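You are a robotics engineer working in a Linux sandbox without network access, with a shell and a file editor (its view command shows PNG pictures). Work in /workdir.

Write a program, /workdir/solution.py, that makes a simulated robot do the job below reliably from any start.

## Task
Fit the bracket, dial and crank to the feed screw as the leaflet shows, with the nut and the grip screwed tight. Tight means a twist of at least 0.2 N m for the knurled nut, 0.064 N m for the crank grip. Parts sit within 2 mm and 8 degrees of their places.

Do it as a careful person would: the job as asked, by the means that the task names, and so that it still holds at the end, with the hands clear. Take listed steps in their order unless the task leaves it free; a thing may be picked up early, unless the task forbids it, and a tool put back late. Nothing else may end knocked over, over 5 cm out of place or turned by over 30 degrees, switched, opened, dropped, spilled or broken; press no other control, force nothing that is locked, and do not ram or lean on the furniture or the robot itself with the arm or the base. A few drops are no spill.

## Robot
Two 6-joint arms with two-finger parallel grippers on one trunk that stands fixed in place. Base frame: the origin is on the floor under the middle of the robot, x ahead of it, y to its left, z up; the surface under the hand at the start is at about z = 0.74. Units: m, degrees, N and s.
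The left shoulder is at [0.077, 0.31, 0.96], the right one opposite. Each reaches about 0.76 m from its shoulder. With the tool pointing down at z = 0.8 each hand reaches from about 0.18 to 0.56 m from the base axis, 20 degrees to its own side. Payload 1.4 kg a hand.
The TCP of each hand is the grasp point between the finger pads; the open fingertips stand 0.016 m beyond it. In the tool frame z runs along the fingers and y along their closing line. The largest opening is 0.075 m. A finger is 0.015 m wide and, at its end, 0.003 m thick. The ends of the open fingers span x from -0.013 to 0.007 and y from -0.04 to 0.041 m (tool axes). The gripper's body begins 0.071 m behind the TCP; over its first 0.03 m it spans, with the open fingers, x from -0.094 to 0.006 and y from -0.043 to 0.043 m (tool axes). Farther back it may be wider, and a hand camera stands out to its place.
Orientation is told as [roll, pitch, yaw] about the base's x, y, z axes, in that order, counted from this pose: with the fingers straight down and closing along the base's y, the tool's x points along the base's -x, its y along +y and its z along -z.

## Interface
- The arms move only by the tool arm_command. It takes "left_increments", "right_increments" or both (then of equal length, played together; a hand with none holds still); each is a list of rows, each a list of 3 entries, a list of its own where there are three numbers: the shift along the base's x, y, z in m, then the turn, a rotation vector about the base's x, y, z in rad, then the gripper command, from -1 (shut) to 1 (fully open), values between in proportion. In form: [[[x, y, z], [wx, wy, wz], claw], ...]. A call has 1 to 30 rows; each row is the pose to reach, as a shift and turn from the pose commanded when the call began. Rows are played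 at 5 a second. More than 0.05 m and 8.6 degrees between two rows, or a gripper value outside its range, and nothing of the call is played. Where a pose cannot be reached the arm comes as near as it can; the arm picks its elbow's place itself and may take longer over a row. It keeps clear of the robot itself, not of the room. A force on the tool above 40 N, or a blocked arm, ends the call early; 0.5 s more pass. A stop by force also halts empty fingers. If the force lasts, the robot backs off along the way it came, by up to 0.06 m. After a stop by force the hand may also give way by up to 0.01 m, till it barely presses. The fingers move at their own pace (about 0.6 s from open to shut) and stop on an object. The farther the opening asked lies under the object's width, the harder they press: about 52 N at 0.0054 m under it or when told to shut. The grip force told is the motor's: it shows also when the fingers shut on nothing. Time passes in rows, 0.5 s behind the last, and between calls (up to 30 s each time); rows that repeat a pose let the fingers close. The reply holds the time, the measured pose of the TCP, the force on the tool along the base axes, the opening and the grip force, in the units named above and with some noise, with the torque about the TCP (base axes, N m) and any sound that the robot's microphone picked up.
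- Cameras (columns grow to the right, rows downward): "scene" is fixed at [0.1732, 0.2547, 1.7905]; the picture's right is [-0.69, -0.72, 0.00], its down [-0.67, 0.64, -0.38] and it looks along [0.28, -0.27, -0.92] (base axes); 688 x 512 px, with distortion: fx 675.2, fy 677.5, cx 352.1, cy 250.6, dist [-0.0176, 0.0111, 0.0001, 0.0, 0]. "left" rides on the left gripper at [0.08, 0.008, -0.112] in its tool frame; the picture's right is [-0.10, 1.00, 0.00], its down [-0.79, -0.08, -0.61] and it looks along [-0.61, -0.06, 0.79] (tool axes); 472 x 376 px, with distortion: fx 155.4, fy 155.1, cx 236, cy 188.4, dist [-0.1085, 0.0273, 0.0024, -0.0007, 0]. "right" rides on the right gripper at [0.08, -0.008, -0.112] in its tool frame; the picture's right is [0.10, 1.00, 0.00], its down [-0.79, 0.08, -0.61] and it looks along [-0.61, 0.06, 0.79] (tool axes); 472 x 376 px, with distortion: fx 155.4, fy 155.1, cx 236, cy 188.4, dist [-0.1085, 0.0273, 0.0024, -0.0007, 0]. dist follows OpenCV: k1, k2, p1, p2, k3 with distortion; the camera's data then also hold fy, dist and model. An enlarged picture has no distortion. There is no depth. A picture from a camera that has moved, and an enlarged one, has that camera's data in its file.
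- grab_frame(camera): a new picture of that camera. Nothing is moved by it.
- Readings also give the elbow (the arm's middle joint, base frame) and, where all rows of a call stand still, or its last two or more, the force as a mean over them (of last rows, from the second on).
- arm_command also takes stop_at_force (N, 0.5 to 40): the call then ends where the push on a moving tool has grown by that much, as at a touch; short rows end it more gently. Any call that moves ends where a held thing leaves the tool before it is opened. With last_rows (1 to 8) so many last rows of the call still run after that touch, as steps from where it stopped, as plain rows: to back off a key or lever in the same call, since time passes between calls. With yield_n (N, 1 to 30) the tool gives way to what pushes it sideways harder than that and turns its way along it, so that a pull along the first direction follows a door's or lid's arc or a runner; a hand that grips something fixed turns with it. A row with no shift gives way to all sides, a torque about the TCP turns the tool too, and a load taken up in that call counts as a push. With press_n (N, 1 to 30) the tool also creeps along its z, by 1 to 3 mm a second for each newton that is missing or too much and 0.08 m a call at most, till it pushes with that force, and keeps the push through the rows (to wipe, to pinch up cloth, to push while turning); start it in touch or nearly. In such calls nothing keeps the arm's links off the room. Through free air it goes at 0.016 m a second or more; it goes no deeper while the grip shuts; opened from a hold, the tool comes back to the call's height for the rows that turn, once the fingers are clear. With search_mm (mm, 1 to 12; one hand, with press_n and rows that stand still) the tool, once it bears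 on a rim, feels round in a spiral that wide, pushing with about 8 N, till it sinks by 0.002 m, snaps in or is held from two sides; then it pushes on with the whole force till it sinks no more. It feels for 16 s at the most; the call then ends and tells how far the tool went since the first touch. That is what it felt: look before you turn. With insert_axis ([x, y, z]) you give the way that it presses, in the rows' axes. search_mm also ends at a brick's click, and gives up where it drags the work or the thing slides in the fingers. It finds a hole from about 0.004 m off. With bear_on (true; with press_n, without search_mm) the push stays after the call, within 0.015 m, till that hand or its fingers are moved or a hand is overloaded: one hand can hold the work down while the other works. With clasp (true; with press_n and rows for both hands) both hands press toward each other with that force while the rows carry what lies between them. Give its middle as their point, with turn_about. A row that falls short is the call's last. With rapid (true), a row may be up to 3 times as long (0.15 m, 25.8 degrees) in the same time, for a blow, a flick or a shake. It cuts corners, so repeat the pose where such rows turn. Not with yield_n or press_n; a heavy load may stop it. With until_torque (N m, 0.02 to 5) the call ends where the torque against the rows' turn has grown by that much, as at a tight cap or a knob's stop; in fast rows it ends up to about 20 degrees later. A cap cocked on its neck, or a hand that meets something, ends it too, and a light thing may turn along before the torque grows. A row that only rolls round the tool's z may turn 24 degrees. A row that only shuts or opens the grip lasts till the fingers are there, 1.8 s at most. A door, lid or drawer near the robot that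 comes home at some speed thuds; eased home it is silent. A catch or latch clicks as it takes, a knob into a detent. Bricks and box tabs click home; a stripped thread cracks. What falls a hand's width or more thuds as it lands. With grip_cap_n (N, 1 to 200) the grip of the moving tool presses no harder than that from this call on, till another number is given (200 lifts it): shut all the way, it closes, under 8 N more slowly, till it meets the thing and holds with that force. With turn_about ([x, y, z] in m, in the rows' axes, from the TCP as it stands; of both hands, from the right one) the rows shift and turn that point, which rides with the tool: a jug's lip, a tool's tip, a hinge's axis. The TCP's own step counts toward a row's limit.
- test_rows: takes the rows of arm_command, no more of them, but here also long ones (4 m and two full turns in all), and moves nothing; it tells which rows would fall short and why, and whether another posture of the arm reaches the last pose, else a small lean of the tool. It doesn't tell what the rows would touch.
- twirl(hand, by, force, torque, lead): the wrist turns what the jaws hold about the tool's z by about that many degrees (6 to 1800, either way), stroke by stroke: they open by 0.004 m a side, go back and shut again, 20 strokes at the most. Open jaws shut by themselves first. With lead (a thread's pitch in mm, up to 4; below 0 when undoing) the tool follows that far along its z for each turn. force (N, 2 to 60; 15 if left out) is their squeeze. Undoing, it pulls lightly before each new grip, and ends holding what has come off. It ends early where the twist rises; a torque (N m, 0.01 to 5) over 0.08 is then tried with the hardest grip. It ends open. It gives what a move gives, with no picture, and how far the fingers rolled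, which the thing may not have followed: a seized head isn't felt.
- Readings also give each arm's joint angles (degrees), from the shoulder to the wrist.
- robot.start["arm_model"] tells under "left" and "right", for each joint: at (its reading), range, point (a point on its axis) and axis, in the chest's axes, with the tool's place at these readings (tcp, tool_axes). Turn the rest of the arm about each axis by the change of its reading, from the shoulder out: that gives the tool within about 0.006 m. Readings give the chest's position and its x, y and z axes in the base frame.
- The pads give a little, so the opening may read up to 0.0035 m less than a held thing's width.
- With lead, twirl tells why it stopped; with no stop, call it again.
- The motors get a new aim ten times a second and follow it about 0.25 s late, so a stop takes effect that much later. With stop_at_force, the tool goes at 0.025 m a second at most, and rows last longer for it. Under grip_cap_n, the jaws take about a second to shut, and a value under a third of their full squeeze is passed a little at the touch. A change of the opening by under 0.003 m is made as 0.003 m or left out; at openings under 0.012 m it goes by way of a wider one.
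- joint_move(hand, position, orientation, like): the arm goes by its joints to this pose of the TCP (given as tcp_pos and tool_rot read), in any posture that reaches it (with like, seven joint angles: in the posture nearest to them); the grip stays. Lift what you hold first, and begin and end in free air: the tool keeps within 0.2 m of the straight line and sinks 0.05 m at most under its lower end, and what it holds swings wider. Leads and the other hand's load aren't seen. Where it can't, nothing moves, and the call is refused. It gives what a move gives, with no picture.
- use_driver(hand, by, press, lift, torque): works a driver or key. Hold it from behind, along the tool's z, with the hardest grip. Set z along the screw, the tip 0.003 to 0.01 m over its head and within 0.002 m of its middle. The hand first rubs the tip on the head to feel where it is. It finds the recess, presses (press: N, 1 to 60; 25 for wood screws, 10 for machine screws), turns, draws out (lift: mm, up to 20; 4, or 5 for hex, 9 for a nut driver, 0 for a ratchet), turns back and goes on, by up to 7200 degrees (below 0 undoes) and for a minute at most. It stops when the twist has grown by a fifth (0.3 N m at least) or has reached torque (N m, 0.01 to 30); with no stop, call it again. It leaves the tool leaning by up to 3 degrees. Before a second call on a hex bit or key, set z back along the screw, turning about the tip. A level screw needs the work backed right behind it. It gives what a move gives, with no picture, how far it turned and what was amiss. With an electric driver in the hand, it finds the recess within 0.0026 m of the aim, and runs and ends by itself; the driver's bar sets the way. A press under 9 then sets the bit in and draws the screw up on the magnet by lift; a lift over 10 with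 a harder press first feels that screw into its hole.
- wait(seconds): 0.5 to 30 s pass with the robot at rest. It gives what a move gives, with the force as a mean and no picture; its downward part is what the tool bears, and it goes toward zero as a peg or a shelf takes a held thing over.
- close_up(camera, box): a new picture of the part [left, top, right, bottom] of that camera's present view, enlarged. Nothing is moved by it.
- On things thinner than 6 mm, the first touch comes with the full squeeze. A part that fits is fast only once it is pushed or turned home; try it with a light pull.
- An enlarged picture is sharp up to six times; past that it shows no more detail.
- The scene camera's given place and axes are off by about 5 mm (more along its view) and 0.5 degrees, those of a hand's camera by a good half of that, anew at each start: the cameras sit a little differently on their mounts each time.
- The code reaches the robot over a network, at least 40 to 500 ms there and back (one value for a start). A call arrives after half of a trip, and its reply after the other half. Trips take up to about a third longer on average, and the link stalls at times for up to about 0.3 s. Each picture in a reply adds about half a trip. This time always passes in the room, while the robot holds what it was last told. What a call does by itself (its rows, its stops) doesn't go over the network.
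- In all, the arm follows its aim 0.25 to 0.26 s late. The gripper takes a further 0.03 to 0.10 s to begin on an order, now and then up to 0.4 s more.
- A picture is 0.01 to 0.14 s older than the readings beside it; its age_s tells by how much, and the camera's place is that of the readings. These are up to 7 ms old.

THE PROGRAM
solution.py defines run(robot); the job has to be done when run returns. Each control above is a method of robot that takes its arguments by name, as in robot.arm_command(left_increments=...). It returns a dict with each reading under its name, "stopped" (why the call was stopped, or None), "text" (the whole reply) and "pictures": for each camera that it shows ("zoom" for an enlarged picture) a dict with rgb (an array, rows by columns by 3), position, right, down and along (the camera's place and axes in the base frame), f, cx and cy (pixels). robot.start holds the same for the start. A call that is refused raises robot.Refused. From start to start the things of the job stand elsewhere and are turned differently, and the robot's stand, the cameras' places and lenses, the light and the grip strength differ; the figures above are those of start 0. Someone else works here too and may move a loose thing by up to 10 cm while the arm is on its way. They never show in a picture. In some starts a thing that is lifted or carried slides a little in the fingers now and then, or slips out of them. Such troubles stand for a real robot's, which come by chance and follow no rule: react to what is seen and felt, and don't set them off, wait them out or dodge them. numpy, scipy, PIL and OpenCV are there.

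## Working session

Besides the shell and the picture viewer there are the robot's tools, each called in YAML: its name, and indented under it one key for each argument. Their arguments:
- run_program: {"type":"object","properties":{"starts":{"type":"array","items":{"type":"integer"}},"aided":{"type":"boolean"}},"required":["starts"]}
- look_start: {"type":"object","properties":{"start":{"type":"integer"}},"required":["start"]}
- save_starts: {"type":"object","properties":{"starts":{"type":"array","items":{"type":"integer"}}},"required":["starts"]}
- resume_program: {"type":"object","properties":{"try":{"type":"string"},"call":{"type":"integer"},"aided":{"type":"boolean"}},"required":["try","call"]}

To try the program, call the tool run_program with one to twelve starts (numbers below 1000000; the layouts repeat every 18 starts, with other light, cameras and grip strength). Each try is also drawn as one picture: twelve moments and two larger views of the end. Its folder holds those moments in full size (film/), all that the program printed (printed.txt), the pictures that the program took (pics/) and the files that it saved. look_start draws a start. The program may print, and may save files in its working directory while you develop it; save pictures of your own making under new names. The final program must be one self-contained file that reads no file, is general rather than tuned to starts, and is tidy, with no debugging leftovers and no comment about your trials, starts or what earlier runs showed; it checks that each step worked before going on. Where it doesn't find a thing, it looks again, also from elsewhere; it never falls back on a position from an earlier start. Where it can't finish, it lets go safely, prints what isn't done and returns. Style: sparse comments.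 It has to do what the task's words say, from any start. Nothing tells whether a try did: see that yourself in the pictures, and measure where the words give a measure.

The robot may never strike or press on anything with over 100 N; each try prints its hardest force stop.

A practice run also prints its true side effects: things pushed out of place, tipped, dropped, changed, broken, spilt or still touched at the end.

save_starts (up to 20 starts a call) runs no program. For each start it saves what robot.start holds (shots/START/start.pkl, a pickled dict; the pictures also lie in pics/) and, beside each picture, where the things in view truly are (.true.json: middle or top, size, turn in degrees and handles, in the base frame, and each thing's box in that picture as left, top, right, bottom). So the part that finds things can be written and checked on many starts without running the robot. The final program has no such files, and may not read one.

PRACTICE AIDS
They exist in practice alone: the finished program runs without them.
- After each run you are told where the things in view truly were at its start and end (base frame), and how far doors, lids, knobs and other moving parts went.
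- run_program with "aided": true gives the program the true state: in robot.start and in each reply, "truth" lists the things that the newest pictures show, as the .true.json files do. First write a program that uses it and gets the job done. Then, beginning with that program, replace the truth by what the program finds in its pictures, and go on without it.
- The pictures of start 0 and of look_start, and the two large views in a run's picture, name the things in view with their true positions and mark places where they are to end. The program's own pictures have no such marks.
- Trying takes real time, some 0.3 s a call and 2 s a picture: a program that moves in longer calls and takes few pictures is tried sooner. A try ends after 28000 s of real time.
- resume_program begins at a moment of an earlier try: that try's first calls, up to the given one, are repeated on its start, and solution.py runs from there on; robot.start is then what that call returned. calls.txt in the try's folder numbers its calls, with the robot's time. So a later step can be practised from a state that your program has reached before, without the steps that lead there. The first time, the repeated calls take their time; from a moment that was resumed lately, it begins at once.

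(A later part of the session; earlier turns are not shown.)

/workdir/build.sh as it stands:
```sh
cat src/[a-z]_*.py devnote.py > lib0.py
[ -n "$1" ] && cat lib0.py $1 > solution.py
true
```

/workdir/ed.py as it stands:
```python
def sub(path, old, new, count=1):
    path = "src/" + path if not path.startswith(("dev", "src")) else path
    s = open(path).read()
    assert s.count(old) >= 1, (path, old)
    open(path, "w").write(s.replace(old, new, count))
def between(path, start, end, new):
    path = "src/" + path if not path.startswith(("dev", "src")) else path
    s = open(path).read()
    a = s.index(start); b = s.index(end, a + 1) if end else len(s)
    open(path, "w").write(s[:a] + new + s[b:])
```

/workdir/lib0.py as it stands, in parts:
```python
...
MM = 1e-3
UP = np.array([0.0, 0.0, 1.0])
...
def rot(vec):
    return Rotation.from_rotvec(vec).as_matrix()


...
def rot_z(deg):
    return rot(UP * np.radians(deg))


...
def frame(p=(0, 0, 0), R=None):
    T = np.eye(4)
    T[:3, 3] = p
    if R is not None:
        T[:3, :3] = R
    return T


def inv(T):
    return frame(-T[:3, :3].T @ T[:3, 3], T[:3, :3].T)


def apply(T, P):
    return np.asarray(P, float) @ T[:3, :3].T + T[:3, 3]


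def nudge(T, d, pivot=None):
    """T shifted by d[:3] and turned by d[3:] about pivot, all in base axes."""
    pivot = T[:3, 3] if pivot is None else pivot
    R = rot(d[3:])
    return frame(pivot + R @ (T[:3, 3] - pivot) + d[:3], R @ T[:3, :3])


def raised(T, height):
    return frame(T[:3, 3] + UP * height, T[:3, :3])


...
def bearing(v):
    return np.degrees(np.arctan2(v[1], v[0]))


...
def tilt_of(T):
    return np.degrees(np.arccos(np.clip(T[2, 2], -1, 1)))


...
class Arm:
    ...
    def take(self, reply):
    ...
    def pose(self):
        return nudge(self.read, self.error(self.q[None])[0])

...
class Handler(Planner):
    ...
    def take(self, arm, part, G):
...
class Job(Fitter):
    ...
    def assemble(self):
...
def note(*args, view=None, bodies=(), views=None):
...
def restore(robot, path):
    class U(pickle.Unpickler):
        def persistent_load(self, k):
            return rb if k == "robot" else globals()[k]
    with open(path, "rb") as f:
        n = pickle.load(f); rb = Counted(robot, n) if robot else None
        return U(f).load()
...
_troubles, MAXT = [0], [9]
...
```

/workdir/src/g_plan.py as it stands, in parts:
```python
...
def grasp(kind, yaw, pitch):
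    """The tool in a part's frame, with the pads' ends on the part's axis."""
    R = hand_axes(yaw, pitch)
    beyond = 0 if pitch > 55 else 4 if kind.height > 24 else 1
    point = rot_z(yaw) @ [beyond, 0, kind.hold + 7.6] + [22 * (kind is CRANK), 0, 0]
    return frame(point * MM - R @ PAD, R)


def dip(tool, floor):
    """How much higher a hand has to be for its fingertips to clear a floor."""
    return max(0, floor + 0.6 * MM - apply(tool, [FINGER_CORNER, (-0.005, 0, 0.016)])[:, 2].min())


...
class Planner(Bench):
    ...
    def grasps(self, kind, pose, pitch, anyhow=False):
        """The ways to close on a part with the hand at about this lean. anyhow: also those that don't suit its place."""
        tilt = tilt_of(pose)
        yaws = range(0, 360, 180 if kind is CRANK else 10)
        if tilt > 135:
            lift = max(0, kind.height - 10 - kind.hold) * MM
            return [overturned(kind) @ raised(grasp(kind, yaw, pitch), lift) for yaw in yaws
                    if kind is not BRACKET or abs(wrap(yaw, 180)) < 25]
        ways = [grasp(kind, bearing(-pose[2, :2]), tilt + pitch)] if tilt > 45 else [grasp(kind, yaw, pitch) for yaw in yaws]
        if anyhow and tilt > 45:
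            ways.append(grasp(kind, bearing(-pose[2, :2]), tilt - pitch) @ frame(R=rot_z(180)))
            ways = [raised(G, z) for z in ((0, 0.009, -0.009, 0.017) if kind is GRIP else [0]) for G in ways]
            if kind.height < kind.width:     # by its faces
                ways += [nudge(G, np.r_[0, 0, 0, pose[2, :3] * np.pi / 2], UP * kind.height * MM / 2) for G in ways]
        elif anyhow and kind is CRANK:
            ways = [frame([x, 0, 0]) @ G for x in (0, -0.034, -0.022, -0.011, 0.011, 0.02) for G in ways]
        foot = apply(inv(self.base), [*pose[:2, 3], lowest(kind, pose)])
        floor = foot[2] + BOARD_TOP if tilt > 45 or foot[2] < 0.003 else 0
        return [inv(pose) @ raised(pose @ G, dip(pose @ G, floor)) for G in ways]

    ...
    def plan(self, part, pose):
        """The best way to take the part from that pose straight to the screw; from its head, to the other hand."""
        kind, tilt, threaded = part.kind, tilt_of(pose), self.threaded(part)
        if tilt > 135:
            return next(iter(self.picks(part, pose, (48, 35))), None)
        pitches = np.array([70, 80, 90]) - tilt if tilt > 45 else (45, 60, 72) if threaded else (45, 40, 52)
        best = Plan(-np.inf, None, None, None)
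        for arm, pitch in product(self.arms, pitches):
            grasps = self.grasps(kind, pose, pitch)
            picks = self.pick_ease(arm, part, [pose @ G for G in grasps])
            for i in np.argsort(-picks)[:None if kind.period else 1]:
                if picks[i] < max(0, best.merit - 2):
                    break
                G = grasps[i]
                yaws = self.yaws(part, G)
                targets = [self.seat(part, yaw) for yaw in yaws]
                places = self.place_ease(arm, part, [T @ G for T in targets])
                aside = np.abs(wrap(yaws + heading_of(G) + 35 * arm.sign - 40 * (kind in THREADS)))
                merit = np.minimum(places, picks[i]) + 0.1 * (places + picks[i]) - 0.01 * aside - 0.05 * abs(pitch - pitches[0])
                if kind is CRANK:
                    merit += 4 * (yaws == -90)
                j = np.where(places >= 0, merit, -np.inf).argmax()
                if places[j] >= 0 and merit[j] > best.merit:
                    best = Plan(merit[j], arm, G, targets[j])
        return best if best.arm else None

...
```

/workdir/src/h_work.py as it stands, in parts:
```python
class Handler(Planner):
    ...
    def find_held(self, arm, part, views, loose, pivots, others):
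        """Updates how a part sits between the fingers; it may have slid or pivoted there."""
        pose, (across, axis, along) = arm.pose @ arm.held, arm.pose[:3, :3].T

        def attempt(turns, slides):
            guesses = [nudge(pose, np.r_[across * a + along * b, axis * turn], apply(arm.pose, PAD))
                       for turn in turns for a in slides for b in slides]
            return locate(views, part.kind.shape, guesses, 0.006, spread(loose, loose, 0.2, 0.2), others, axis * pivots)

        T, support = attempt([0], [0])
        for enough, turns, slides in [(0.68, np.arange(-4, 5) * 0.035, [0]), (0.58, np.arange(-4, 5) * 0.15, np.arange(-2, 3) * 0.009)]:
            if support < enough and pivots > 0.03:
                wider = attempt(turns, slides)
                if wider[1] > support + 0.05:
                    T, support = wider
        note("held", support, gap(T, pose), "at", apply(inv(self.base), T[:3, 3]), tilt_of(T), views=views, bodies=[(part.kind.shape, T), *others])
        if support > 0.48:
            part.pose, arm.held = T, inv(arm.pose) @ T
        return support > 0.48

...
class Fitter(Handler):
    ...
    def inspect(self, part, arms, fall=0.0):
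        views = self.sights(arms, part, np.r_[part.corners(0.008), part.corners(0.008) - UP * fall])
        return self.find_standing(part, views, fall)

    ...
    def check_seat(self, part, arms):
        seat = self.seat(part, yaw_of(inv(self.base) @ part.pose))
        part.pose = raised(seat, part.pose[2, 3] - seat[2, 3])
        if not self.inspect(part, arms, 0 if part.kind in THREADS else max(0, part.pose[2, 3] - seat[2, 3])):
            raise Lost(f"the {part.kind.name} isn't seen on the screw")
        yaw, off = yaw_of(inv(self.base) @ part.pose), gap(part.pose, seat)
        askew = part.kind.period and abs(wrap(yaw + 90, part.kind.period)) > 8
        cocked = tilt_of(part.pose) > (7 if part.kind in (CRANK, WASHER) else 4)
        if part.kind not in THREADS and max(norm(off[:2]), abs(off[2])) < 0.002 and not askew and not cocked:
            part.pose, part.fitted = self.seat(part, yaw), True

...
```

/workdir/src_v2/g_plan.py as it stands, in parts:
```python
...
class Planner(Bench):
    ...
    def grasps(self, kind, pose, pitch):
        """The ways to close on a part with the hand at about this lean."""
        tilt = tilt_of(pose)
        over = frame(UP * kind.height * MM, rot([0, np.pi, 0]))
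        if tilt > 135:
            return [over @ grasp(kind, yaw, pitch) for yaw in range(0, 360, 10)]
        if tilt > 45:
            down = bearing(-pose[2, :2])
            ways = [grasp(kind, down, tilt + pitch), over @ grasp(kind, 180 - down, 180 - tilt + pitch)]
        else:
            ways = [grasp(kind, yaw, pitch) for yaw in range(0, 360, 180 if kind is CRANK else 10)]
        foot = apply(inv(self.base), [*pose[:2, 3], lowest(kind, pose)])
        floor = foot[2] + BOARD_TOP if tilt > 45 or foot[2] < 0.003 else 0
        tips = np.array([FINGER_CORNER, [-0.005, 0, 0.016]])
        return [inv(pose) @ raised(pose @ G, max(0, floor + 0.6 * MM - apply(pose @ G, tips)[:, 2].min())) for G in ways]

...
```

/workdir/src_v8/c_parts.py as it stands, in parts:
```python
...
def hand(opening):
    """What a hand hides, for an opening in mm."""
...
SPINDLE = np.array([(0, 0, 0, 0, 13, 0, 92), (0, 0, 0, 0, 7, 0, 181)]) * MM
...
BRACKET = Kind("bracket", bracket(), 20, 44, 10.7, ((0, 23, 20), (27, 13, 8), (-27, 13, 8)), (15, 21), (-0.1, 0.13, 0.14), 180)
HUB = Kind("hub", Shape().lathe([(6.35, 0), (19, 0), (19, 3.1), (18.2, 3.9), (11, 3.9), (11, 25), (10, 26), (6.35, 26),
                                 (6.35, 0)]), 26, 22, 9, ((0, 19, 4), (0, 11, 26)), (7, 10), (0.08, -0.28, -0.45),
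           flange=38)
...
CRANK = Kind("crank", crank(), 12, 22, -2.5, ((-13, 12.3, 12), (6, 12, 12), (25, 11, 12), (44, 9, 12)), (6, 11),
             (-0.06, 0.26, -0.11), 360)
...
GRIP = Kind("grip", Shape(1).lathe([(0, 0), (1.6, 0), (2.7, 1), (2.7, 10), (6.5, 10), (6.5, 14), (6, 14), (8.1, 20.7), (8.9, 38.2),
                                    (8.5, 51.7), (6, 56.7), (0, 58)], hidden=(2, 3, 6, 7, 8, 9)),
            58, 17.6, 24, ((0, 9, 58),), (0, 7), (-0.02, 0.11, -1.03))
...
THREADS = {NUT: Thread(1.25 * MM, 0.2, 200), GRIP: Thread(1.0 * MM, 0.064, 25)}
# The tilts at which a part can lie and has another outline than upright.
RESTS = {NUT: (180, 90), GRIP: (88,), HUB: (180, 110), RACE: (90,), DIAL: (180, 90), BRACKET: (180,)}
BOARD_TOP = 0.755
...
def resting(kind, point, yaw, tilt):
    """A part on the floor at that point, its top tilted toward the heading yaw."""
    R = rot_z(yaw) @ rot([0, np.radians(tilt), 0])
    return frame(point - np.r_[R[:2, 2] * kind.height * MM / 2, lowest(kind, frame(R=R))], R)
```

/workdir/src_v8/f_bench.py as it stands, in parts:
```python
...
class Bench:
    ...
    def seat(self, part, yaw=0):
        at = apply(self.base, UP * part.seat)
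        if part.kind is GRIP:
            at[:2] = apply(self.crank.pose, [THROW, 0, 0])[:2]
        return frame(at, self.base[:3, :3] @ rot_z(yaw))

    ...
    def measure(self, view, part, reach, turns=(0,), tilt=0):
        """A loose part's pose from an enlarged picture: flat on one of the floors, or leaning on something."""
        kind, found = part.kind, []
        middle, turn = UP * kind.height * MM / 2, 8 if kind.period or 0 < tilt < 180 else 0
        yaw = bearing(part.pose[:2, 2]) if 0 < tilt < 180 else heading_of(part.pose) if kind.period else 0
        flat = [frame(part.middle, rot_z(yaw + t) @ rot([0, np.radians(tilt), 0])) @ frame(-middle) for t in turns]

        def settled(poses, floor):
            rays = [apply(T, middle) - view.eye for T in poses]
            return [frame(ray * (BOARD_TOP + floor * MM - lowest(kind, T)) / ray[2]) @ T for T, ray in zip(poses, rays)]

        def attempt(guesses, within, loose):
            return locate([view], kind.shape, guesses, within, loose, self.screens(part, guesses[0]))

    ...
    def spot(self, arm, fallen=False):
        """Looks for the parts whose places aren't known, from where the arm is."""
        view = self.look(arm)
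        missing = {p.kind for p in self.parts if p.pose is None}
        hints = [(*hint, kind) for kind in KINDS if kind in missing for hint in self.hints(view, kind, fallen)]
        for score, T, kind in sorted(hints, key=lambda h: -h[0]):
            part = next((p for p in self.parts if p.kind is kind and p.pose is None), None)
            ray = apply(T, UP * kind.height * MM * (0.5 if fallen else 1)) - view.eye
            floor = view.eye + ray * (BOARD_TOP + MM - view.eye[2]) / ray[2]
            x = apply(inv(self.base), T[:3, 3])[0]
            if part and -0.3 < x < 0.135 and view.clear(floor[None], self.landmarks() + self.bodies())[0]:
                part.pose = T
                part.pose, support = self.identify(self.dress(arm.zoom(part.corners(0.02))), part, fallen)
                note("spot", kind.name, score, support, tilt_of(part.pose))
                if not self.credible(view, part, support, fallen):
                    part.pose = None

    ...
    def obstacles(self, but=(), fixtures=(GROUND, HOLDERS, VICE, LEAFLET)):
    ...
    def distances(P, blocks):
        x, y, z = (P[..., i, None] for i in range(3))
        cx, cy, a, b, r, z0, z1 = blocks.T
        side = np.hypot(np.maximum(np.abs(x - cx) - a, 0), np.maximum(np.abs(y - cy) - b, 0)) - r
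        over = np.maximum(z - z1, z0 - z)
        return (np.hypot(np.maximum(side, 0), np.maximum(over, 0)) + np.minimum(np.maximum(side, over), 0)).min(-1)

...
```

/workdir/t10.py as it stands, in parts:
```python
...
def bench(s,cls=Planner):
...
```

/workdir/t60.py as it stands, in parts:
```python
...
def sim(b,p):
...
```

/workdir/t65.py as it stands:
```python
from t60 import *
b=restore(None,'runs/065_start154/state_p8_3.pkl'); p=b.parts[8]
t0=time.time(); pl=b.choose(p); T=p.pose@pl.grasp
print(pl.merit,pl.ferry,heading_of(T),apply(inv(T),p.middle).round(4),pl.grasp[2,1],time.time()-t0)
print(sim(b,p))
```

```bash
cd /workdir && stat -c '%n %w | %z' runs/066_start101 runs/066_start116 runs/065_start145 e43.py | cut -c1-110; uptime
```

```text
runs/066_start101 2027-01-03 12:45:15.157746284 +0000 | 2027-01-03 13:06:16.393799481 +0000
runs/066_start116 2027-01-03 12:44:47.569745121 +0000 | 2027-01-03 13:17:35.541828126 +0000
runs/065_start145 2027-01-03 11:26:45.413547635 +0000 | 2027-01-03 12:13:57.485667087 +0000
e43.py 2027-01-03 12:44:14.377743721 +0000 | 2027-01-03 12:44:14.381743721 +0000
 19:56:47 up  8:39,  0 users,  load average: 0.02, 0.01, 0.00
```

```bash
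cd /workdir && sec(){ awk -v a="CHECKPOINT $2 " -v n=$3 'index($0,a){f=1} f' runs/066_start$1/notes.txt | grep -v "glide\|travel\|look\|boss" | awk '!/ measure | spot |credible/ || /0\.[6-9][0-9][0-9][ )]/' | head -$3 | cut -c1-150; }; echo == 112; sec 112 d16_p0_2 22; echo == 101; sec 101 d16_p5_1 8;  grep -n "fibre" runs/066_start101/notes.txt | grep "TRUE" | head -3; echo == 115; grep "PLAN fibre\|TROUBLE.*fibre\|TRUE fibre" runs/066_start115/notes.txt | head -12 | cut -c1-140
```

```text
== 112
48s CHECKPOINT d16_p0_2 call 611 t 906.9
49s   sight 0.810 [0.5 -0.4 0.4]
49s   sight 0.754 [-0.6 -0.0 -0.5]
49s   sight 0.812 [0.0 -0.0 -0.0]
49s   sight 0.754 [-0.0 -0.0 -0.0]
49s   first, seated, cocked 0.412 0.365 0.638
50s inspect thrust race 0.558 [0.8 -0.3 -7.6 -1.1 -7.3 -0.4] #213 #214
50s    TRUE thrust race [-111.0 33.0 4.0] foot/top [0.0 9.0] tilt 0 yaw -81.0
50s PLAN thrust race  right 11.6 pitch 45.0 9.148
50s TROUBLE Lost the thrust race isn't where it was
50s    TRUE thrust race [-111.0 33.0 4.0] foot/top [0.0 9.0] tilt 0 yaw -81.0
50s CHECKPOINT d16_p0_3 call 622 t 924.3
50s   sight 0.758 [0.4 0.1 0.1]
50s   sight 0.775 [0.4 0.3 1.1]
50s   sight 0.771 [0.0 -0.0 0.0]
50s   sight 0.879 [-0.0 -0.0 0.0]
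51s   first, seated, cocked 0.622 0.350 0.611
51s inspect thrust race 0.622 [0.1 0.0 -9.9 0.2 -0.4 -0.7] #218 #219
51s    TRUE thrust race [-111.0 33.0 4.0] foot/top [0.0 9.0] tilt 0 yaw -81.0
51s PLAN thrust race  left 11.4 pitch 52.0 8.957
52s TROUBLE Lost the thrust race isn't where it was
52s    TRUE thrust race [-111.0 33.0 4.0] foot/top [0.0 9.0] tilt 0 yaw -81.0
== 101
55s CHECKPOINT d16_p5_1 call 690 t 939.1
56s PLAN fibre washer  right 11.9 pitch 45.0 20.0
56s TROUBLE Lost the fibre washer isn't where it was
56s    TRUE fibre washer [533.0 846.0 -753.0] foot/top [-755.0 -751.0] tilt 0 yaw -144.0
56s CHECKPOINT d16_p5_2 call 694 t 944.9
57s measure fibre washer 0 (0.249 0.281 0.308 0.262 0.280 0.227) [-110.3 250.8 10.4] 40.0 -0.816 #256
60s measure fibre washer 0 (0.101 0.176 0.256 0.242 0.237 0.226 0.269) [-106.3 -333.3 13.9] 40.8 -0.681 #265
65s TROUBLE Lost the fibre washer wasn't found
928:56s    TRUE fibre washer [533.0 846.0 -753.0] foot/top [-755.0 -751.0] tilt 0 yaw -144.0
1044:65s    TRUE fibre washer [1063.0 761.0 2.0] foot/top [-755.0 -751.0] tilt 0 yaw -144.0
1046:65s    TRUE fibre washer [1063.0 761.0 2.0] foot/top [-755.0 -751.0] tilt 0 yaw -144.0
== 115
151s PLAN fibre washer  left 11.9 pitch 45.0 -50.0
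152s TROUBLE Lost the fibre washer isn't where it was
152s    TRUE fibre washer [-484.0 -69.0 -613.0] foot/top [-615.0 -611.0] tilt 180 yaw 28.0
154s PLAN fibre washer  right 11.8 pitch 70.0 0.141
154s TROUBLE Lost the fibre washer isn't where it was
154s    TRUE fibre washer [-484.0 -69.0 -613.0] foot/top [-615.0 -611.0] tilt 180 yaw 28.0
160s PLAN fibre washer ferry right 6.137 pitch 15.0 104.6
160s TROUBLE Lost the fibre washer isn't where it was
160s    TRUE fibre washer [-484.0 -69.0 -613.0] foot/top [-615.0 -611.0] tilt 180 yaw 28.0
183s PLAN fibre washer ferry left 6.131 pitch 30.0 -54.0
184s TROUBLE Lost the fibre washer isn't where it was
184s    TRUE fibre washer [-484.0 -69.0 -613.0] foot/top [-615.0 -611.0] tilt 180 yaw 28.0
```

```bash
cd /workdir && awk 'index($0,"CHECKPOINT d9_p9_2 "){f=1} f' runs/066_start108/notes.txt | grep -v "glide\|look\|boss\| measure \| spot \|credible" | head -24 | cut -c1-130; cat clean.py | head -60; python clean.py /tmp/clean.py
```

```text
243s CHECKPOINT d9_p9_2 call 777 t 1222.8
243s   sight 0.837 [-0.5 -0.2 -0.2]
243s   sight 0.867 [0.1 0.4 0.1]
243s   first, seated, cocked 0.000 0.204 0.000
243s inspect crank 0.204 [-0.2 -0.1 -0.2 0.2 0.5 -179.8] #772 #773
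243s    TRUE crank arm [-154.0 -319.0 6.0] foot/top [0.0 12.0] tilt 0 yaw -170.0
243s   sight 0.000 [0.0 0.0 0.0]
243s   sight 0.000 [0.0 0.0 0.0]
244s   first, seated, cocked 0.219 0.197 0.266
244s inspect grip 0.219 [1.2 -0.4 3.6 -0.0 0.1 77.6] #774 #775
244s    TRUE crank grip [21.0 -66.0 8.0] foot/top [-4.0 20.0] tilt 90 yaw 4.000
244s    YAWS acket 137.0 k arm -170.0 d nut -171.0 screw -90.0
244s travel right [442.8 -134.5 995.0] [67.1 60.2 62.2]
250s PLAN grip ferry right 2.684 pitch 102.9 -89.6
250s travel right [496.5 -128.2 852.1] [64.2 5.6 5.6]
250s moved [-1.1 -0.2 -0.0 0.1 0.0 1.0]
250s width 16.0 26.0
252s held 0.512 [-1.2 -17.5 25.0 34.0 1.1 -0.0] at [11.4 -38.9 107.3] 121.9 #793
252s grasp miss [-22.7 -5.7 -19.3 -0.0 33.7 -0.0]
252s travel right [323.3 -91.7 772.1] [6.7 -11.7 2.3]
252s TROUBLE Trouble the right arm has no clear way
252s    TRUE crank grip [14.0 -66.0 82.0] foot/top [69.0 96.0] tilt 88 yaw 0.000
252s    YAWS acket 137.0 k arm -170.0 d nut -171.0 screw -90.0
252s CHECKPOINT d9_p9_3 call 804 t 1259.0
import ast,glob,re,sys
src=''.join(open(f).read() for f in sorted(glob.glob('src/[a-z]_*.py')))
drop=set()
for n in ast.walk(ast.parse(src)):
    if isinstance(n,ast.Expr) and isinstance(n.value,ast.Call) and getattr(n.value.func,'id','') in('note','truth','checkpoint','raise_in_dev'):
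        drop|=set(range(n.lineno,n.end_lineno+1))
out=''.join(l for i,l in enumerate(src.splitlines(True),1) if i not in drop).replace('Counted(robot)','robot')
ast.parse(out);open(sys.argv[1],'w').write(out)
t=ast.parse(out)
for f in ast.walk(t):
    if isinstance(f,ast.FunctionDef):
        st={n.id for n in ast.walk(f) if isinstance(n,ast.Name) and isinstance(n.ctx,ast.Store)}|{a.arg for a in f.args.args}
        ld={n.id for n in ast.walk(f) if isinstance(n,ast.Name) and isinstance(n.ctx,ast.Load)}
        un=st-ld-{'_','self'}
        if un: print('unused',f.name,un)
names=[n.name for n in ast.walk(t) if isinstance(n,(ast.FunctionDef,ast.ClassDef))]+[x.id for n in t.body if isinstance(n,ast.Assign) for x in ast.walk(n.targets[0]) if isinstance(x,ast.Name)]+[a.asname or a.name for n in t.body if isinstance(n,(ast.Import,ast.ImportFrom)) for a in n.names]
print('once',[n for n in names if len(re.findall(r'\b'+n+r'\b',out))<2])
print(len(out.splitlines()),'lines; long:',sum(len(l)>130 for l in out.splitlines()))
unused spot {'score'}
once []
2353 lines; long: 7
```

```bash
cd /workdir && sed -n 1,76p src/e_scan.py; grep -n -A12 "^def crank" src/c_parts.py
```

```text
def tints(rgb):
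    r, g, b = np.moveaxis(np.log(rgb + 8), -1, 0)
    return np.stack([r - g, b - g, g], -1)


def likeness(rgb, tint, kind):
    red, blue, light = tint + kind.colour
    wanted = tints(np.minimum(np.exp(light + np.array([red, 0, blue])) - 8, 255))
    return np.exp(-0.5 * (((tints(rgb) - wanted) / [0.1, 0.12, 0.3]) ** 2).sum(-1))


def flatten(view, base, xs, ys, z, bodies=()):
    """The picture laid on a level grid of the frame `base`, and where it shows that plane."""
    P = apply(base, np.stack(np.broadcast_arrays(xs[None], ys[:, None], z), -1))
    coarse = P[::4, ::4]
    seen = view.clear(coarse.reshape(-1, 3), bodies).reshape(coarse.shape[:2])
    seen = cv2.resize(seen.astype(np.float32), P.shape[1::-1])
    return view.sample(view.project(P)), seen


def board_tint(view, base):
    """The board's colour in a picture; where it is overexposed, reckoned from the blue, which holds out longest."""
    img, seen = flatten(view, base, np.arange(-0.17, 0.1, 0.005), np.arange(-0.35, 0.35, 0.005), 0)
    if (seen > 0.9).sum() < 50:
        return None
    red, blue, light = np.median(tints(img[seen > 0.9]), axis=0)
    return np.array([red, blue, light] if red + light < np.log(258) else [0.13, -0.29, light + blue + 0.29])


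def peaks(score, count, apart):
    score = score.copy()
    for _ in range(count):
        y, x = np.unravel_index(score.argmax(), score.shape)
        yield score[y, x], x, y
        cv2.circle(score, (int(x), int(y)), int(apart), -9.0, -1)


def scan(view, base, kind, count=4, tilt=0, step=1.25 * MM):
    """The likeliest places for a part on and round the board, as (score, pose). On its side, by colour alone."""
    x0, y0, _ = apply(inv(base), view.eye)
    xs, ys = np.arange(x0 - 0.12, x0 + 0.42, step), np.arange(y0 - 0.3, y0 + 0.3, step)
    top = (kind.width / 2 if tilt else kind.height + 3) * MM
    img, seen = flatten(view, base, xs, ys, top)
    tint = board_tint(view, base)
    if tint is None:
        return []
    alike = likeness(img, tint, kind).astype(np.float32) * seen
    if tilt:
        score = cv2.GaussianBlur(alike, (0, 0), min(kind.height, kind.width) / 2 * MM / step)
        return [(s, base @ resting(kind, np.array([xs[x], ys[y], 0]), 0, tilt)) for s, x, y in peaks(score, count, 25 * MM / step)]
    span = np.hypot(*np.mgrid[-20:21, -20:21]) * step / MM
    face = ((span >= kind.face[0]) & (span <= kind.face[1])).astype(np.float32)
    colour = cv2.filter2D(alike, -1, face / face.sum())
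    field = edge_field(img, 0.7) * seen[..., None]
    P, tangent = kind.shape.contour(UP)
    upper = P[:, 2] > (kind.height - (7 if kind is GRIP else 1.2)) * MM
    turns = np.arange(0, 360, 6) if kind is CRANK else [0]
    edges = np.array([correlate(field, *stencil(P[upper] @ rot_z(turn)[:2].T / step + 0.5,
                                                np.cross(tangent[upper], UP) @ rot_z(turn)[:2].T),
                                np.zeros(2, int), np.array([len(xs), len(ys)]) - 1) for turn in turns])
    score = (edges.max(0) + 0.1) * (colour + 0.15)
    return [(s, base @ frame([xs[x], ys[y], 3 * MM], rot_z(turns[edges[:, y, x].argmax()])))
            for s, x, y in peaks(score, count, 15 * MM / step)]


def blots(view, base, known, step=1.25 * MM):
    """The points of the board that something other than the known bodies hides, as (score, point)."""
    xs, ys = np.arange(-0.172, 0.103, step), np.arange(-0.357, 0.358, step)
    img, seen = flatten(view, base, xs, ys, MM, [(RACK, base), *known])
    around = cv2.medianBlur(img.clip(0, 255).astype(np.uint8), 81).astype(np.float32)
    odd = 1 - np.exp(-0.5 * (((tints(img) - tints(around)) / [0.1, 0.1, 0.3]) ** 2).sum(-1))
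    score = cv2.GaussianBlur((odd * seen).astype(np.float32), (0, 0), 6 * MM / step)
    return [(s, apply(base, [xs[x], ys[y], MM])) for s, x, y in peaks(score, 3, 30 * MM / step) if s > 0.4]

22:def crank():
23-    s = Shape().prism(hull_of((-13.4, 12.3), (44, 9.05)), 0, 12).box(-4.6, 4.6, -4.6, 4.6, 0, 12, hole=True)
24-    return s.lathe([(4.5, 12), (3.5, 12), (3.5, 0)], at=(THROW / MM, 0))
25-
26-
27-def board():
28-    s = Shape(6).box(-175, 105, -360, 360, -15, 0, foot=False)
29-    s.step = 2
30-    s.box(-14, 14, -284, -256, 0, 14)
31-    for sy in (1, -1):
32-        s.box(-26.4, 26.4, *sorted((sy * 22.4, sy * 32.4)), 0, 22)
33-        for sx in (1, -1):
34-            s.box(*sorted((sx * 16.4, sx * 26.4)), *sorted((sy * 6, sy * 22.4)), 0, 22)
```

```bash
cd /workdir && cp -r src src_v9 && python - <<'E'
from ed import *
sub('src/h_work.py','if wider[1] > support + 0.05:','if wider[1] > max(support + 0.05, 0.55):')
sub('src/h_work.py','''        if not self.inspect(part, arms, 0 if part.kind in THREADS else max(0, part.pose[2, 3] - seat[2, 3])):
''','''        fall = 0 if part.kind in THREADS else max(0, part.pose[2, 3] - seat[2, 3])
        if not self.inspect(part, arms, fall) or part.pose[2, 3] < seat[2, 3] - 0.006:
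''')
sub('src/c_parts.py','''DIAL: (180, 90), BRACKET: (180,)}''','''DIAL: (180, 90), BRACKET: (180,), CRANK: (90,)}''')
sub('src/c_parts.py','''    """A part on the floor at that point, its top tilted toward the heading yaw."""
    R = rot_z(yaw) @ rot([0, np.radians(tilt), 0])
''','''    """A part on the floor at that point, its top tilted toward the heading yaw. The crank lies on its long edge."""
    R = rot_z(yaw) @ rot([0, np.radians(tilt), 0]) @ rot_z(86.8 * (kind is CRANK and tilt == 90))
''')
sub('src/f_bench.py','''rot_z(yaw + t) @ rot([0, np.radians(tilt), 0])) @ frame(-middle)''','''resting(kind, UP, yaw + t, tilt)[:3, :3]) @ frame(-middle)''')
between('src/g_plan.py','''        ways = [grasp(kind, bearing(-pose[2, :2]), tilt + pitch)] if''','''        foot = apply(inv(self.base), [*pose''','''        if tilt > 45:
            ways = side_grasps(kind, pose, pitch) if anyhow else [grasp(kind, bearing(-pose[2, :2]), tilt + pitch)]
        else:
            along = (0, -0.034, -0.022, -0.011, 0.011, 0.02) if anyhow and kind is CRANK else [0]
            ways = [frame([x, 0, 0]) @ grasp(kind, yaw, pitch) for x in along for yaw in yaws]
''')
sub('src/g_plan.py','''def dip(tool, floor):''','''def side_grasps(kind, pose, pitch):
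    """The ways to take up a part that lies on its side: across it from either end, or by its faces."""
    down, tilt = bearing(-pose[2, :2]), tilt_of(pose)
    across = [grasp(kind, down, tilt + pitch), grasp(kind, down, tilt - pitch) @ frame(R=rot_z(180))]
    middle = np.array([22 * (kind is CRANK), 0, kind.height / 2]) * MM
    faces = [nudge(G, np.r_[0, 0, 0, pose[2, :3] * np.pi / 2], middle) for G in across]
    if kind is CRANK:
        return [frame([x, 0, 0]) @ G for x in (-0.038, 0.022) for G in faces if x * G[0, 2] < 0.002]
    if kind is GRIP:
        return [raised(G, z) for z in (0, 0.009, -0.009, 0.017) for G in across]
    return across if kind is HUB else across + faces


def dip(tool, floor):''')
sub('src/g_plan.py','''        if tilt > 135:
            return next(iter(''','''        if tilt > (45 if kind is CRANK else 135):
            return next(iter(''')
sub('src/g_plan.py','''straight to the screw; from its head, to the other hand."""''','''to the screw, or to the other hand if it has to be turned over."""''')
sub('src/f_bench.py','''        for score, T, kind in sorted(hints''','''        for _, T, kind in sorted(hints''')
sub('src/f_bench.py','''note("spot", kind.name, score, support''','''note("spot", kind.name, _, support''')
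E
sed -n '/def grasps/,/def yaws/p' src/g_plan.py; sh build.sh; cat > t66.py <<'E'
from t60 import *
rng=np.random.default_rng(0)
for k in range(16):
    s=int(rng.integers(18));b=bench(s);p=b.parts[6]
    for q in b.parts[:6]: q.pose=b.seat(q,-90);q.fitted=True
    xy=np.array([-.07,-.08])+rng.normal(0,.05,2)
    p.pose=resting(CRANK,apply(b.base,[*xy,0]),rng.uniform(0,360),90)
    bl=np.r_[b.obstacles([p]),SPINDLE];bl=bl[bl[:,6]>MM]
    if b.distances(apply(inv(b.base)@p.pose,p.kind.shape.edges[::3,0]),bl).min()<0: continue
    t0=time.time();print(s,(xy*1e3).round(),sim(b,p),round(time.time()-t0))
E
python t66.py; python t65.py | tail -1
```

```text
    def grasps(self, kind, pose, pitch, anyhow=False):
        """The ways to close on a part with the hand at about this lean. anyhow: also those that don't suit its place."""
        tilt = tilt_of(pose)
        yaws = range(0, 360, 180 if kind is CRANK else 10)
        if tilt > 135:
            lift = max(0, kind.height - 10 - kind.hold) * MM
            return [overturned(kind) @ raised(grasp(kind, yaw, pitch), lift) for yaw in yaws
                    if kind is not BRACKET or abs(wrap(yaw, 180)) < 25]
        if tilt > 45:
            ways = side_grasps(kind, pose, pitch) if anyhow else [grasp(kind, bearing(-pose[2, :2]), tilt + pitch)]
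        else:
            along = (0, -0.034, -0.022, -0.011, 0.011, 0.02) if anyhow and kind is CRANK else [0]
            ways = [frame([x, 0, 0]) @ grasp(kind, yaw, pitch) for x in along for yaw in yaws]
        foot = apply(inv(self.base), [*pose[:2, 3], lowest(kind, pose)])
        floor = foot[2] + BOARD_TOP if tilt > 45 or foot[2] < 0.003 else 0
        return [inv(pose) @ raised(pose @ G, dip(pose @ G, floor)) for G in ways]

    def yaws(self, part, G):
15 [-77. -48.] ['ho', 'ok'] 4
11 [-97. -62.] ['ho', 'ok'] 5
17 [-105. -143.] ['ferry', 'ho', 'ok'] 6
13 [ -68. -196.] ['ho', 'ok'] 4
13 [-49. -28.] ['ho', 'ok'] 5
0 [-103.  -62.] ['ho', 'ok'] 4
2 [ -65. -117.] ['ho', 'ok'] 4
6 [ -59. -130.] ['ho', 'ok'] 5
12 [-78. -53.] ['ho', 'ok'] 4
5 [   5. -143.] ['ho', 'ok'] 5
12 [-31. -67.] ['ho', 'ok'] 4
6 [ -52. -140.] ['ho', 'ok'] 4
14 [ -37. -144.] ['ho', 'ok'] 6
['ferry', 'ok']
```

```bash
cd /workdir && grep "PROBE\|set down" runs/065_start147/notes.txt runs/065_start154/notes.txt | cut -c1-130; cat > rs2.sh <<'E'
# usage: rs2.sh run state : finish one recovery of the stress test
cat e43.py > e44.py; cat >> e44.py <<F

def run(robot):
    job = restore(robot, "/workdir/runs/$1/state_$2.pkl")
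    for a in job.arms:
        a.take(robot.start); a.command = a.read
    job.left = 0; job.drops[:] = []; MAXT[0] = 5
    try: job.assemble()
    except Done: pass
F
sh build.sh e44.py; grep "CHECKPOINT $2 " runs/$1/notes.txt
E
sh rs2.sh 066_start103 d9_p6_2
```

```text
runs/065_start147/notes.txt:31s set down [-0.4 -0.1 1.3 0.4 0.1 0.4]
runs/065_start147/notes.txt:38s PROBE 6.886 0.156 [4.2 -1.0 8.4]
runs/065_start147/notes.txt:38s set down [5.4 -0.9 6.1 -0.0 -2.0 0.1]
runs/065_start147/notes.txt:39s set down [2.9 -0.7 5.9 0.2 -0.7 0.0]
runs/065_start147/notes.txt:39s set down [7.5 -2.1 6.2 -0.1 -3.1 -0.1]
runs/065_start147/notes.txt:39s set down [0.9 1.3 1.0 0.3 -0.6 0.2]
runs/065_start154/notes.txt:34s PROBE 6.604 0.158 [4.1 2.2 7.0]
runs/065_start154/notes.txt:35s set down [3.5 -0.3 0.6 -0.3 -2.8 0.3]
30s CHECKPOINT d9_p6_2 call 381 t 568.8
```

```bash
cd /workdir && ls && wc -l src/*.py && cat clean.py && cat build.sh
```

```text
base.py
build.sh
c1.out
c2.out
clean.py
dev.py
devnote.py
dims.py
e0.py
e1.py
e10.py
e11.py
e12.py
e13.py
e14.py
e15.py
e16.py
e17.py
e18.py
e19.py
e2.py
e20.py
e21.py
e22.py
e23.py
e24.py
e25.py
e26.py
e27.py
e28.py
e29.py
e3.py
e30.py
e4.py
e40.py
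e41.py
e42.py
e43.py
e44.py
e5.py
e6.py
e7.py
e8.py
e9.py
ed.py
err.pkl
err1.py
err2.py
final.py
fing.py
fing2.py
hand.pkl
kin.py
lg.py
lib0.py
m.png
mont.py
nf.sh
nuts.pkl
p1.py
p2.py
p3.py
pfit.py
pics
plot.py
raw.py
reach.py
rs.sh
rs2.sh
runs
shots
show.sh
show_starts.py
solution.py
src
src_v1
src_v2
src_v3
src_v4
src_v5
src_v6
src_v7
src_v8
src_v9
st.py
start0
steer.pkl
steer2.pkl
survey.pkl
t1.py
t10.out
t10.py
t11.py
t12.py
t13.py
t14.py
t15.py
t16.py
t17.py
t18.py
t19.py
t2.py
t20.py
t21.py
t22.py
t23.py
t24.py
t25.py
t26.py
t27.py
t28.py
t29.py
t3.py
t30.py
t31.py
t32.py
t33.py
t34.py
t35.py
t36.py
t4.py
t40.py
t41.py
t42.py
t43.py
t44.py
t45.py
t46.py
t47.py
t48.py
t5.py
t50.py
t51.py
t52.py
t53.py
t54.py
t55.py
t56.py
t57.py
t58.py
t59.py
t6.py
t60.py
t61.py
t62.py
t63.py
t64.py
t65.py
t66.py
t7.py
t8.py
t9.py
   450 src/a_geom.py
    80 src/b_kin.py
   184 src/c_parts.py
   224 src/d_arm.py
   132 src/e_scan.py
   391 src/f_bench.py
   244 src/g_plan.py
   577 src/h_work.py
   126 src/i_job.py
  2408 total
import ast,glob,re,sys
src=''.join(open(f).read() for f in sorted(glob.glob('src/[a-z]_*.py')))
drop=set()
for n in ast.walk(ast.parse(src)):
    if isinstance(n,ast.Expr) and isinstance(n.value,ast.Call) and getattr(n.value.func,'id','') in('note','truth','checkpoint','raise_in_dev'):
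        drop|=set(range(n.lineno,n.end_lineno+1))
out=''.join(l for i,l in enumerate(src.splitlines(True),1) if i not in drop).replace('Counted(robot)','robot')
ast.parse(out);open(sys.argv[1],'w').write(out)
t=ast.parse(out)
for f in ast.walk(t):
    if isinstance(f,ast.FunctionDef):
        st={n.id for n in ast.walk(f) if isinstance(n,ast.Name) and isinstance(n.ctx,ast.Store)}|{a.arg for a in f.args.args}
        ld={n.id for n in ast.walk(f) if isinstance(n,ast.Name) and isinstance(n.ctx,ast.Load)}
        un=st-ld-{'_','self'}
        if un: print('unused',f.name,un)
names=[n.name for n in ast.walk(t) if isinstance(n,(ast.FunctionDef,ast.ClassDef))]+[x.id for n in t.body if isinstance(n,ast.Assign) for x in ast.walk(n.targets[0]) if isinstance(x,ast.Name)]+[a.asname or a.name for n in t.body if isinstance(n,(ast.Import,ast.ImportFrom)) for a in n.names]
print('once',[n for n in names if len(re.findall(r'\b'+n+r'\b',out))<2])
print(len(out.splitlines()),'lines; long:',sum(len(l)>130 for l in out.splitlines()))
cat src/[a-z]_*.py devnote.py > lib0.py
[ -n "$1" ] && cat lib0.py $1 > solution.py
true
```

```bash
cd /workdir && python clean.py solution.py && awk 'length>130{print FILENAME": "FNR": "$0}' src/*.py && grep -n "note(\|truth\|checkpoint\|open(" solution.py | head
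```

```text
once []
2364 lines; long: 7
src/c_parts.py: 145: GRIP = Kind("grip", Shape(1).lathe([(0, 0), (1.6, 0), (2.7, 1), (2.7, 10), (6.5, 10), (6.5, 14), (6, 14), (8.1, 20.7), (8.9, 38.2),
src/e_scan.py: 52:         return [(s, base @ resting(kind, np.array([xs[x], ys[y], 0]), 0, tilt)) for s, x, y in peaks(score, count, 25 * MM / step)]
src/f_bench.py: 102:             note("look", arm.side, support, gap(inv(move) @ pose, pose), view=view, bodies=[(s, move @ T) for s, T in self.landmarks()])
src/f_bench.py: 117:                 moves, covs, supports = zip(*(self.match_board(v, a.read[:3, 3], a.doubt() + np.diag(spread(12, 0, 0, 2) ** 2), guess)
src/f_bench.py: 204:                 if floor == 0 and part.lost and reach > 0.012 and support < 0.8 and self.overlaps(part, T, HOLDERS, VICE).max() > -0.008:
src/f_bench.py: 214:         note("measure", kind.name, tilt, [f[1] for f in found], apply(inv(self.base), T[:3, 3]), tilt_of(T), yaw_of(T), view=view, bodies=[(kind.shape, T)])
src/h_work.py: 27:                 note("  glide", arm.pose[2, 3] - BOARD_TOP, gap(want, arm.read), gap(arm.command, arm.read)[:3], arm.force / 1e3, round(np.degrees(arm.q[2])))
src/h_work.py: 50:         for enough, turns, slides in [(0.68, np.arange(-4, 5) * 0.035, [0]), (0.58, np.arange(-4, 5) * 0.15, np.arange(-2, 3) * 0.009)]:
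src/h_work.py: 55:         note("held", support, gap(T, pose), "at", apply(inv(self.base), T[:3, 3]), tilt_of(T), views=views, bodies=[(part.kind.shape, T), *others])
src/h_work.py: 463:         poses = [raised(self.seat(part, yaw - t), height - THREADS[part.kind].lead * t / 180) @ G for t in np.linspace(0, turn, 12)]
src/i_job.py: 20:         note("PLAN", part.kind.name, "ferry" if plan.ferry else "", plan.arm.side, plan.merit, "pitch", tilt_of(plan.grasp @ frame(R=TOOL_DOWN)), heading_of(part.pose @ plan.grasp))
src/i_job.py: 42:             elif arm.claw < -0.9 or self.clearance([arm.pose], hand_balls(arm.opening), np.r_[self.obstacles(), SPINDLE])[0] < 0.015:
```

```bash
cd /workdir && sed -n 143,148p src/c_parts.py; echo ---; sed -n 48,53p src/e_scan.py; echo ---; sed -n 114,120p src/f_bench.py; echo ---; sed -n 202,207p src/f_bench.py; echo ---; sed -n 48,54p src/h_work.py; echo ---; sed -n 460,466p src/h_work.py; echo ---; sed -n 34,50p src/i_job.py; cat ed.py
```

```text
NUT = Kind("nut", Shape(1.2).lathe([(4.2, 0), (6.9, 0), (6.9, 3), (12.2, 3), (13.3, 4.5), (13.3, 13.5), (12.2, 15), (4.7, 15),
                                    (4.7, 0)], hidden=(2,)), 15, 26, 4, ((0, 13.3, 15),), (5.5, 12), (0.08, -0.33, -0.33))
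GRIP = Kind("grip", Shape(1).lathe([(0, 0), (1.6, 0), (2.7, 1), (2.7, 10), (6.5, 10), (6.5, 14), (6, 14), (8.1, 20.7), (8.9, 38.2),
                                    (8.5, 51.7), (6, 56.7), (0, 58)], hidden=(2, 3, 6, 7, 8, 9)),
            58, 17.6, 24, ((0, 9, 58),), (0, 7), (-0.02, 0.11, -1.03))
KINDS = [RACE, BRACKET, HUB, DIAL, FIBRE, CRANK, WASHER, NUT, GRIP]
---
        return []
    alike = likeness(img, tint, kind).astype(np.float32) * seen
    if tilt:
        score = cv2.GaussianBlur(alike, (0, 0), min(kind.height, kind.width) / 2 * MM / step)
        return [(s, base @ resting(kind, np.array([xs[x], ys[y], 0]), 0, tilt)) for s, x, y in peaks(score, count, 25 * MM / step)]
    span = np.hypot(*np.mgrid[-20:21, -20:21]) * step / MM
---
            views = [self.dress(arm.picture()) for arm in self.arms]
            best = 0.5, None, None
            for guess in guess_board(views, 0.25) + guess_board(views, 0.04):
                moves, covs, supports = zip(*(self.match_board(v, a.read[:3, 3], a.doubt() + np.diag(spread(12, 0, 0, 2) ** 2), guess)
                                              for a, v in zip(self.arms, views)))
                note("board", guess[:2, 3], supports)
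                if min(supports) > best[0]:
---
                if not racked or (aside < 0.008 if floor > 0 else aside > 0.004):
                    found.append((T, support))
                if floor == 0 and part.lost and reach > 0.012 and support < 0.8 and self.overlaps(part, T, HOLDERS, VICE).max() > -0.008:
                    try_leaning([T], [rot_z(a)[0] for a in range(0, 360, 45)], (8, 20, 31, 42), 0)
        far, way = self.off_board(part.middle)
        if reach <= 0.012 and abs(tilt_of(part.pose) - tilt) > 3:
---

        T, support = attempt([0], [0])
        for enough, turns, slides in [(0.68, np.arange(-4, 5) * 0.035, [0]), (0.58, np.arange(-4, 5) * 0.15, np.arange(-2, 3) * 0.009)]:
            if support < enough and pivots > 0.03:
                wider = attempt(turns, slides)
                if wider[1] > max(support + 0.05, 0.55):
                    T, support = wider
---
        yaws = self.sweep(arm, part, G)
        turn = float(np.clip(wrap(yaw - yaws[-1] - 90) + 90, 5, 70)) if len(yaws) else 5
        height = self.release_height(arm, yaw) - part.seat
        poses = [raised(self.seat(part, yaw - t), height - THREADS[part.kind].lead * t / 180) @ G for t in np.linspace(0, turn, 12)]
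        arm.swing(poses, hold=1)
        note("start thread", turn, "M", arm.moment, arm.force / 1e3)
        self.let_go(arm)
---
            self.put_aside(arm)
        else:
            self.slide_on(arm, plan.target)

    def free_hands(self):
        for arm in self.arms:
            if arm.load:
                self.put_aside(arm)
            elif arm.claw < -0.9 or self.clearance([arm.pose], hand_balls(arm.opening), np.r_[self.obstacles(), SPINDLE])[0] < 0.015:
                self.release(arm, 0.04)

    def search(self, part):
        """Finds a part anew: on the screw if it was last near there, else round where it was."""
        near, seat = self.base[:3, 3] if part.pose is None else part.pose[:3, 3], self.seat(part)
        if part.pose is not None and norm((near - seat[:3, 3])[:2]) < 0.02 and near[2] > seat[2, 3] - 0.01:
            part.pose = raised(self.seat(part, yaw_of(part.pose)), min(near[2] - BOARD_TOP, entry(part) - 0.005) - part.seat)
            try:
def sub(path, old, new, count=1):
    path = "src/" + path if not path.startswith(("dev", "src")) else path
    s = open(path).read()
    assert s.count(old) >= 1, (path, old)
    open(path, "w").write(s.replace(old, new, count))
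def between(path, start, end, new):
    path = "src/" + path if not path.startswith(("dev", "src")) else path
    s = open(path).read()
    a = s.index(start); b = s.index(end, a + 1) if end else len(s)
    open(path, "w").write(s[:a] + new + s[b:])
```

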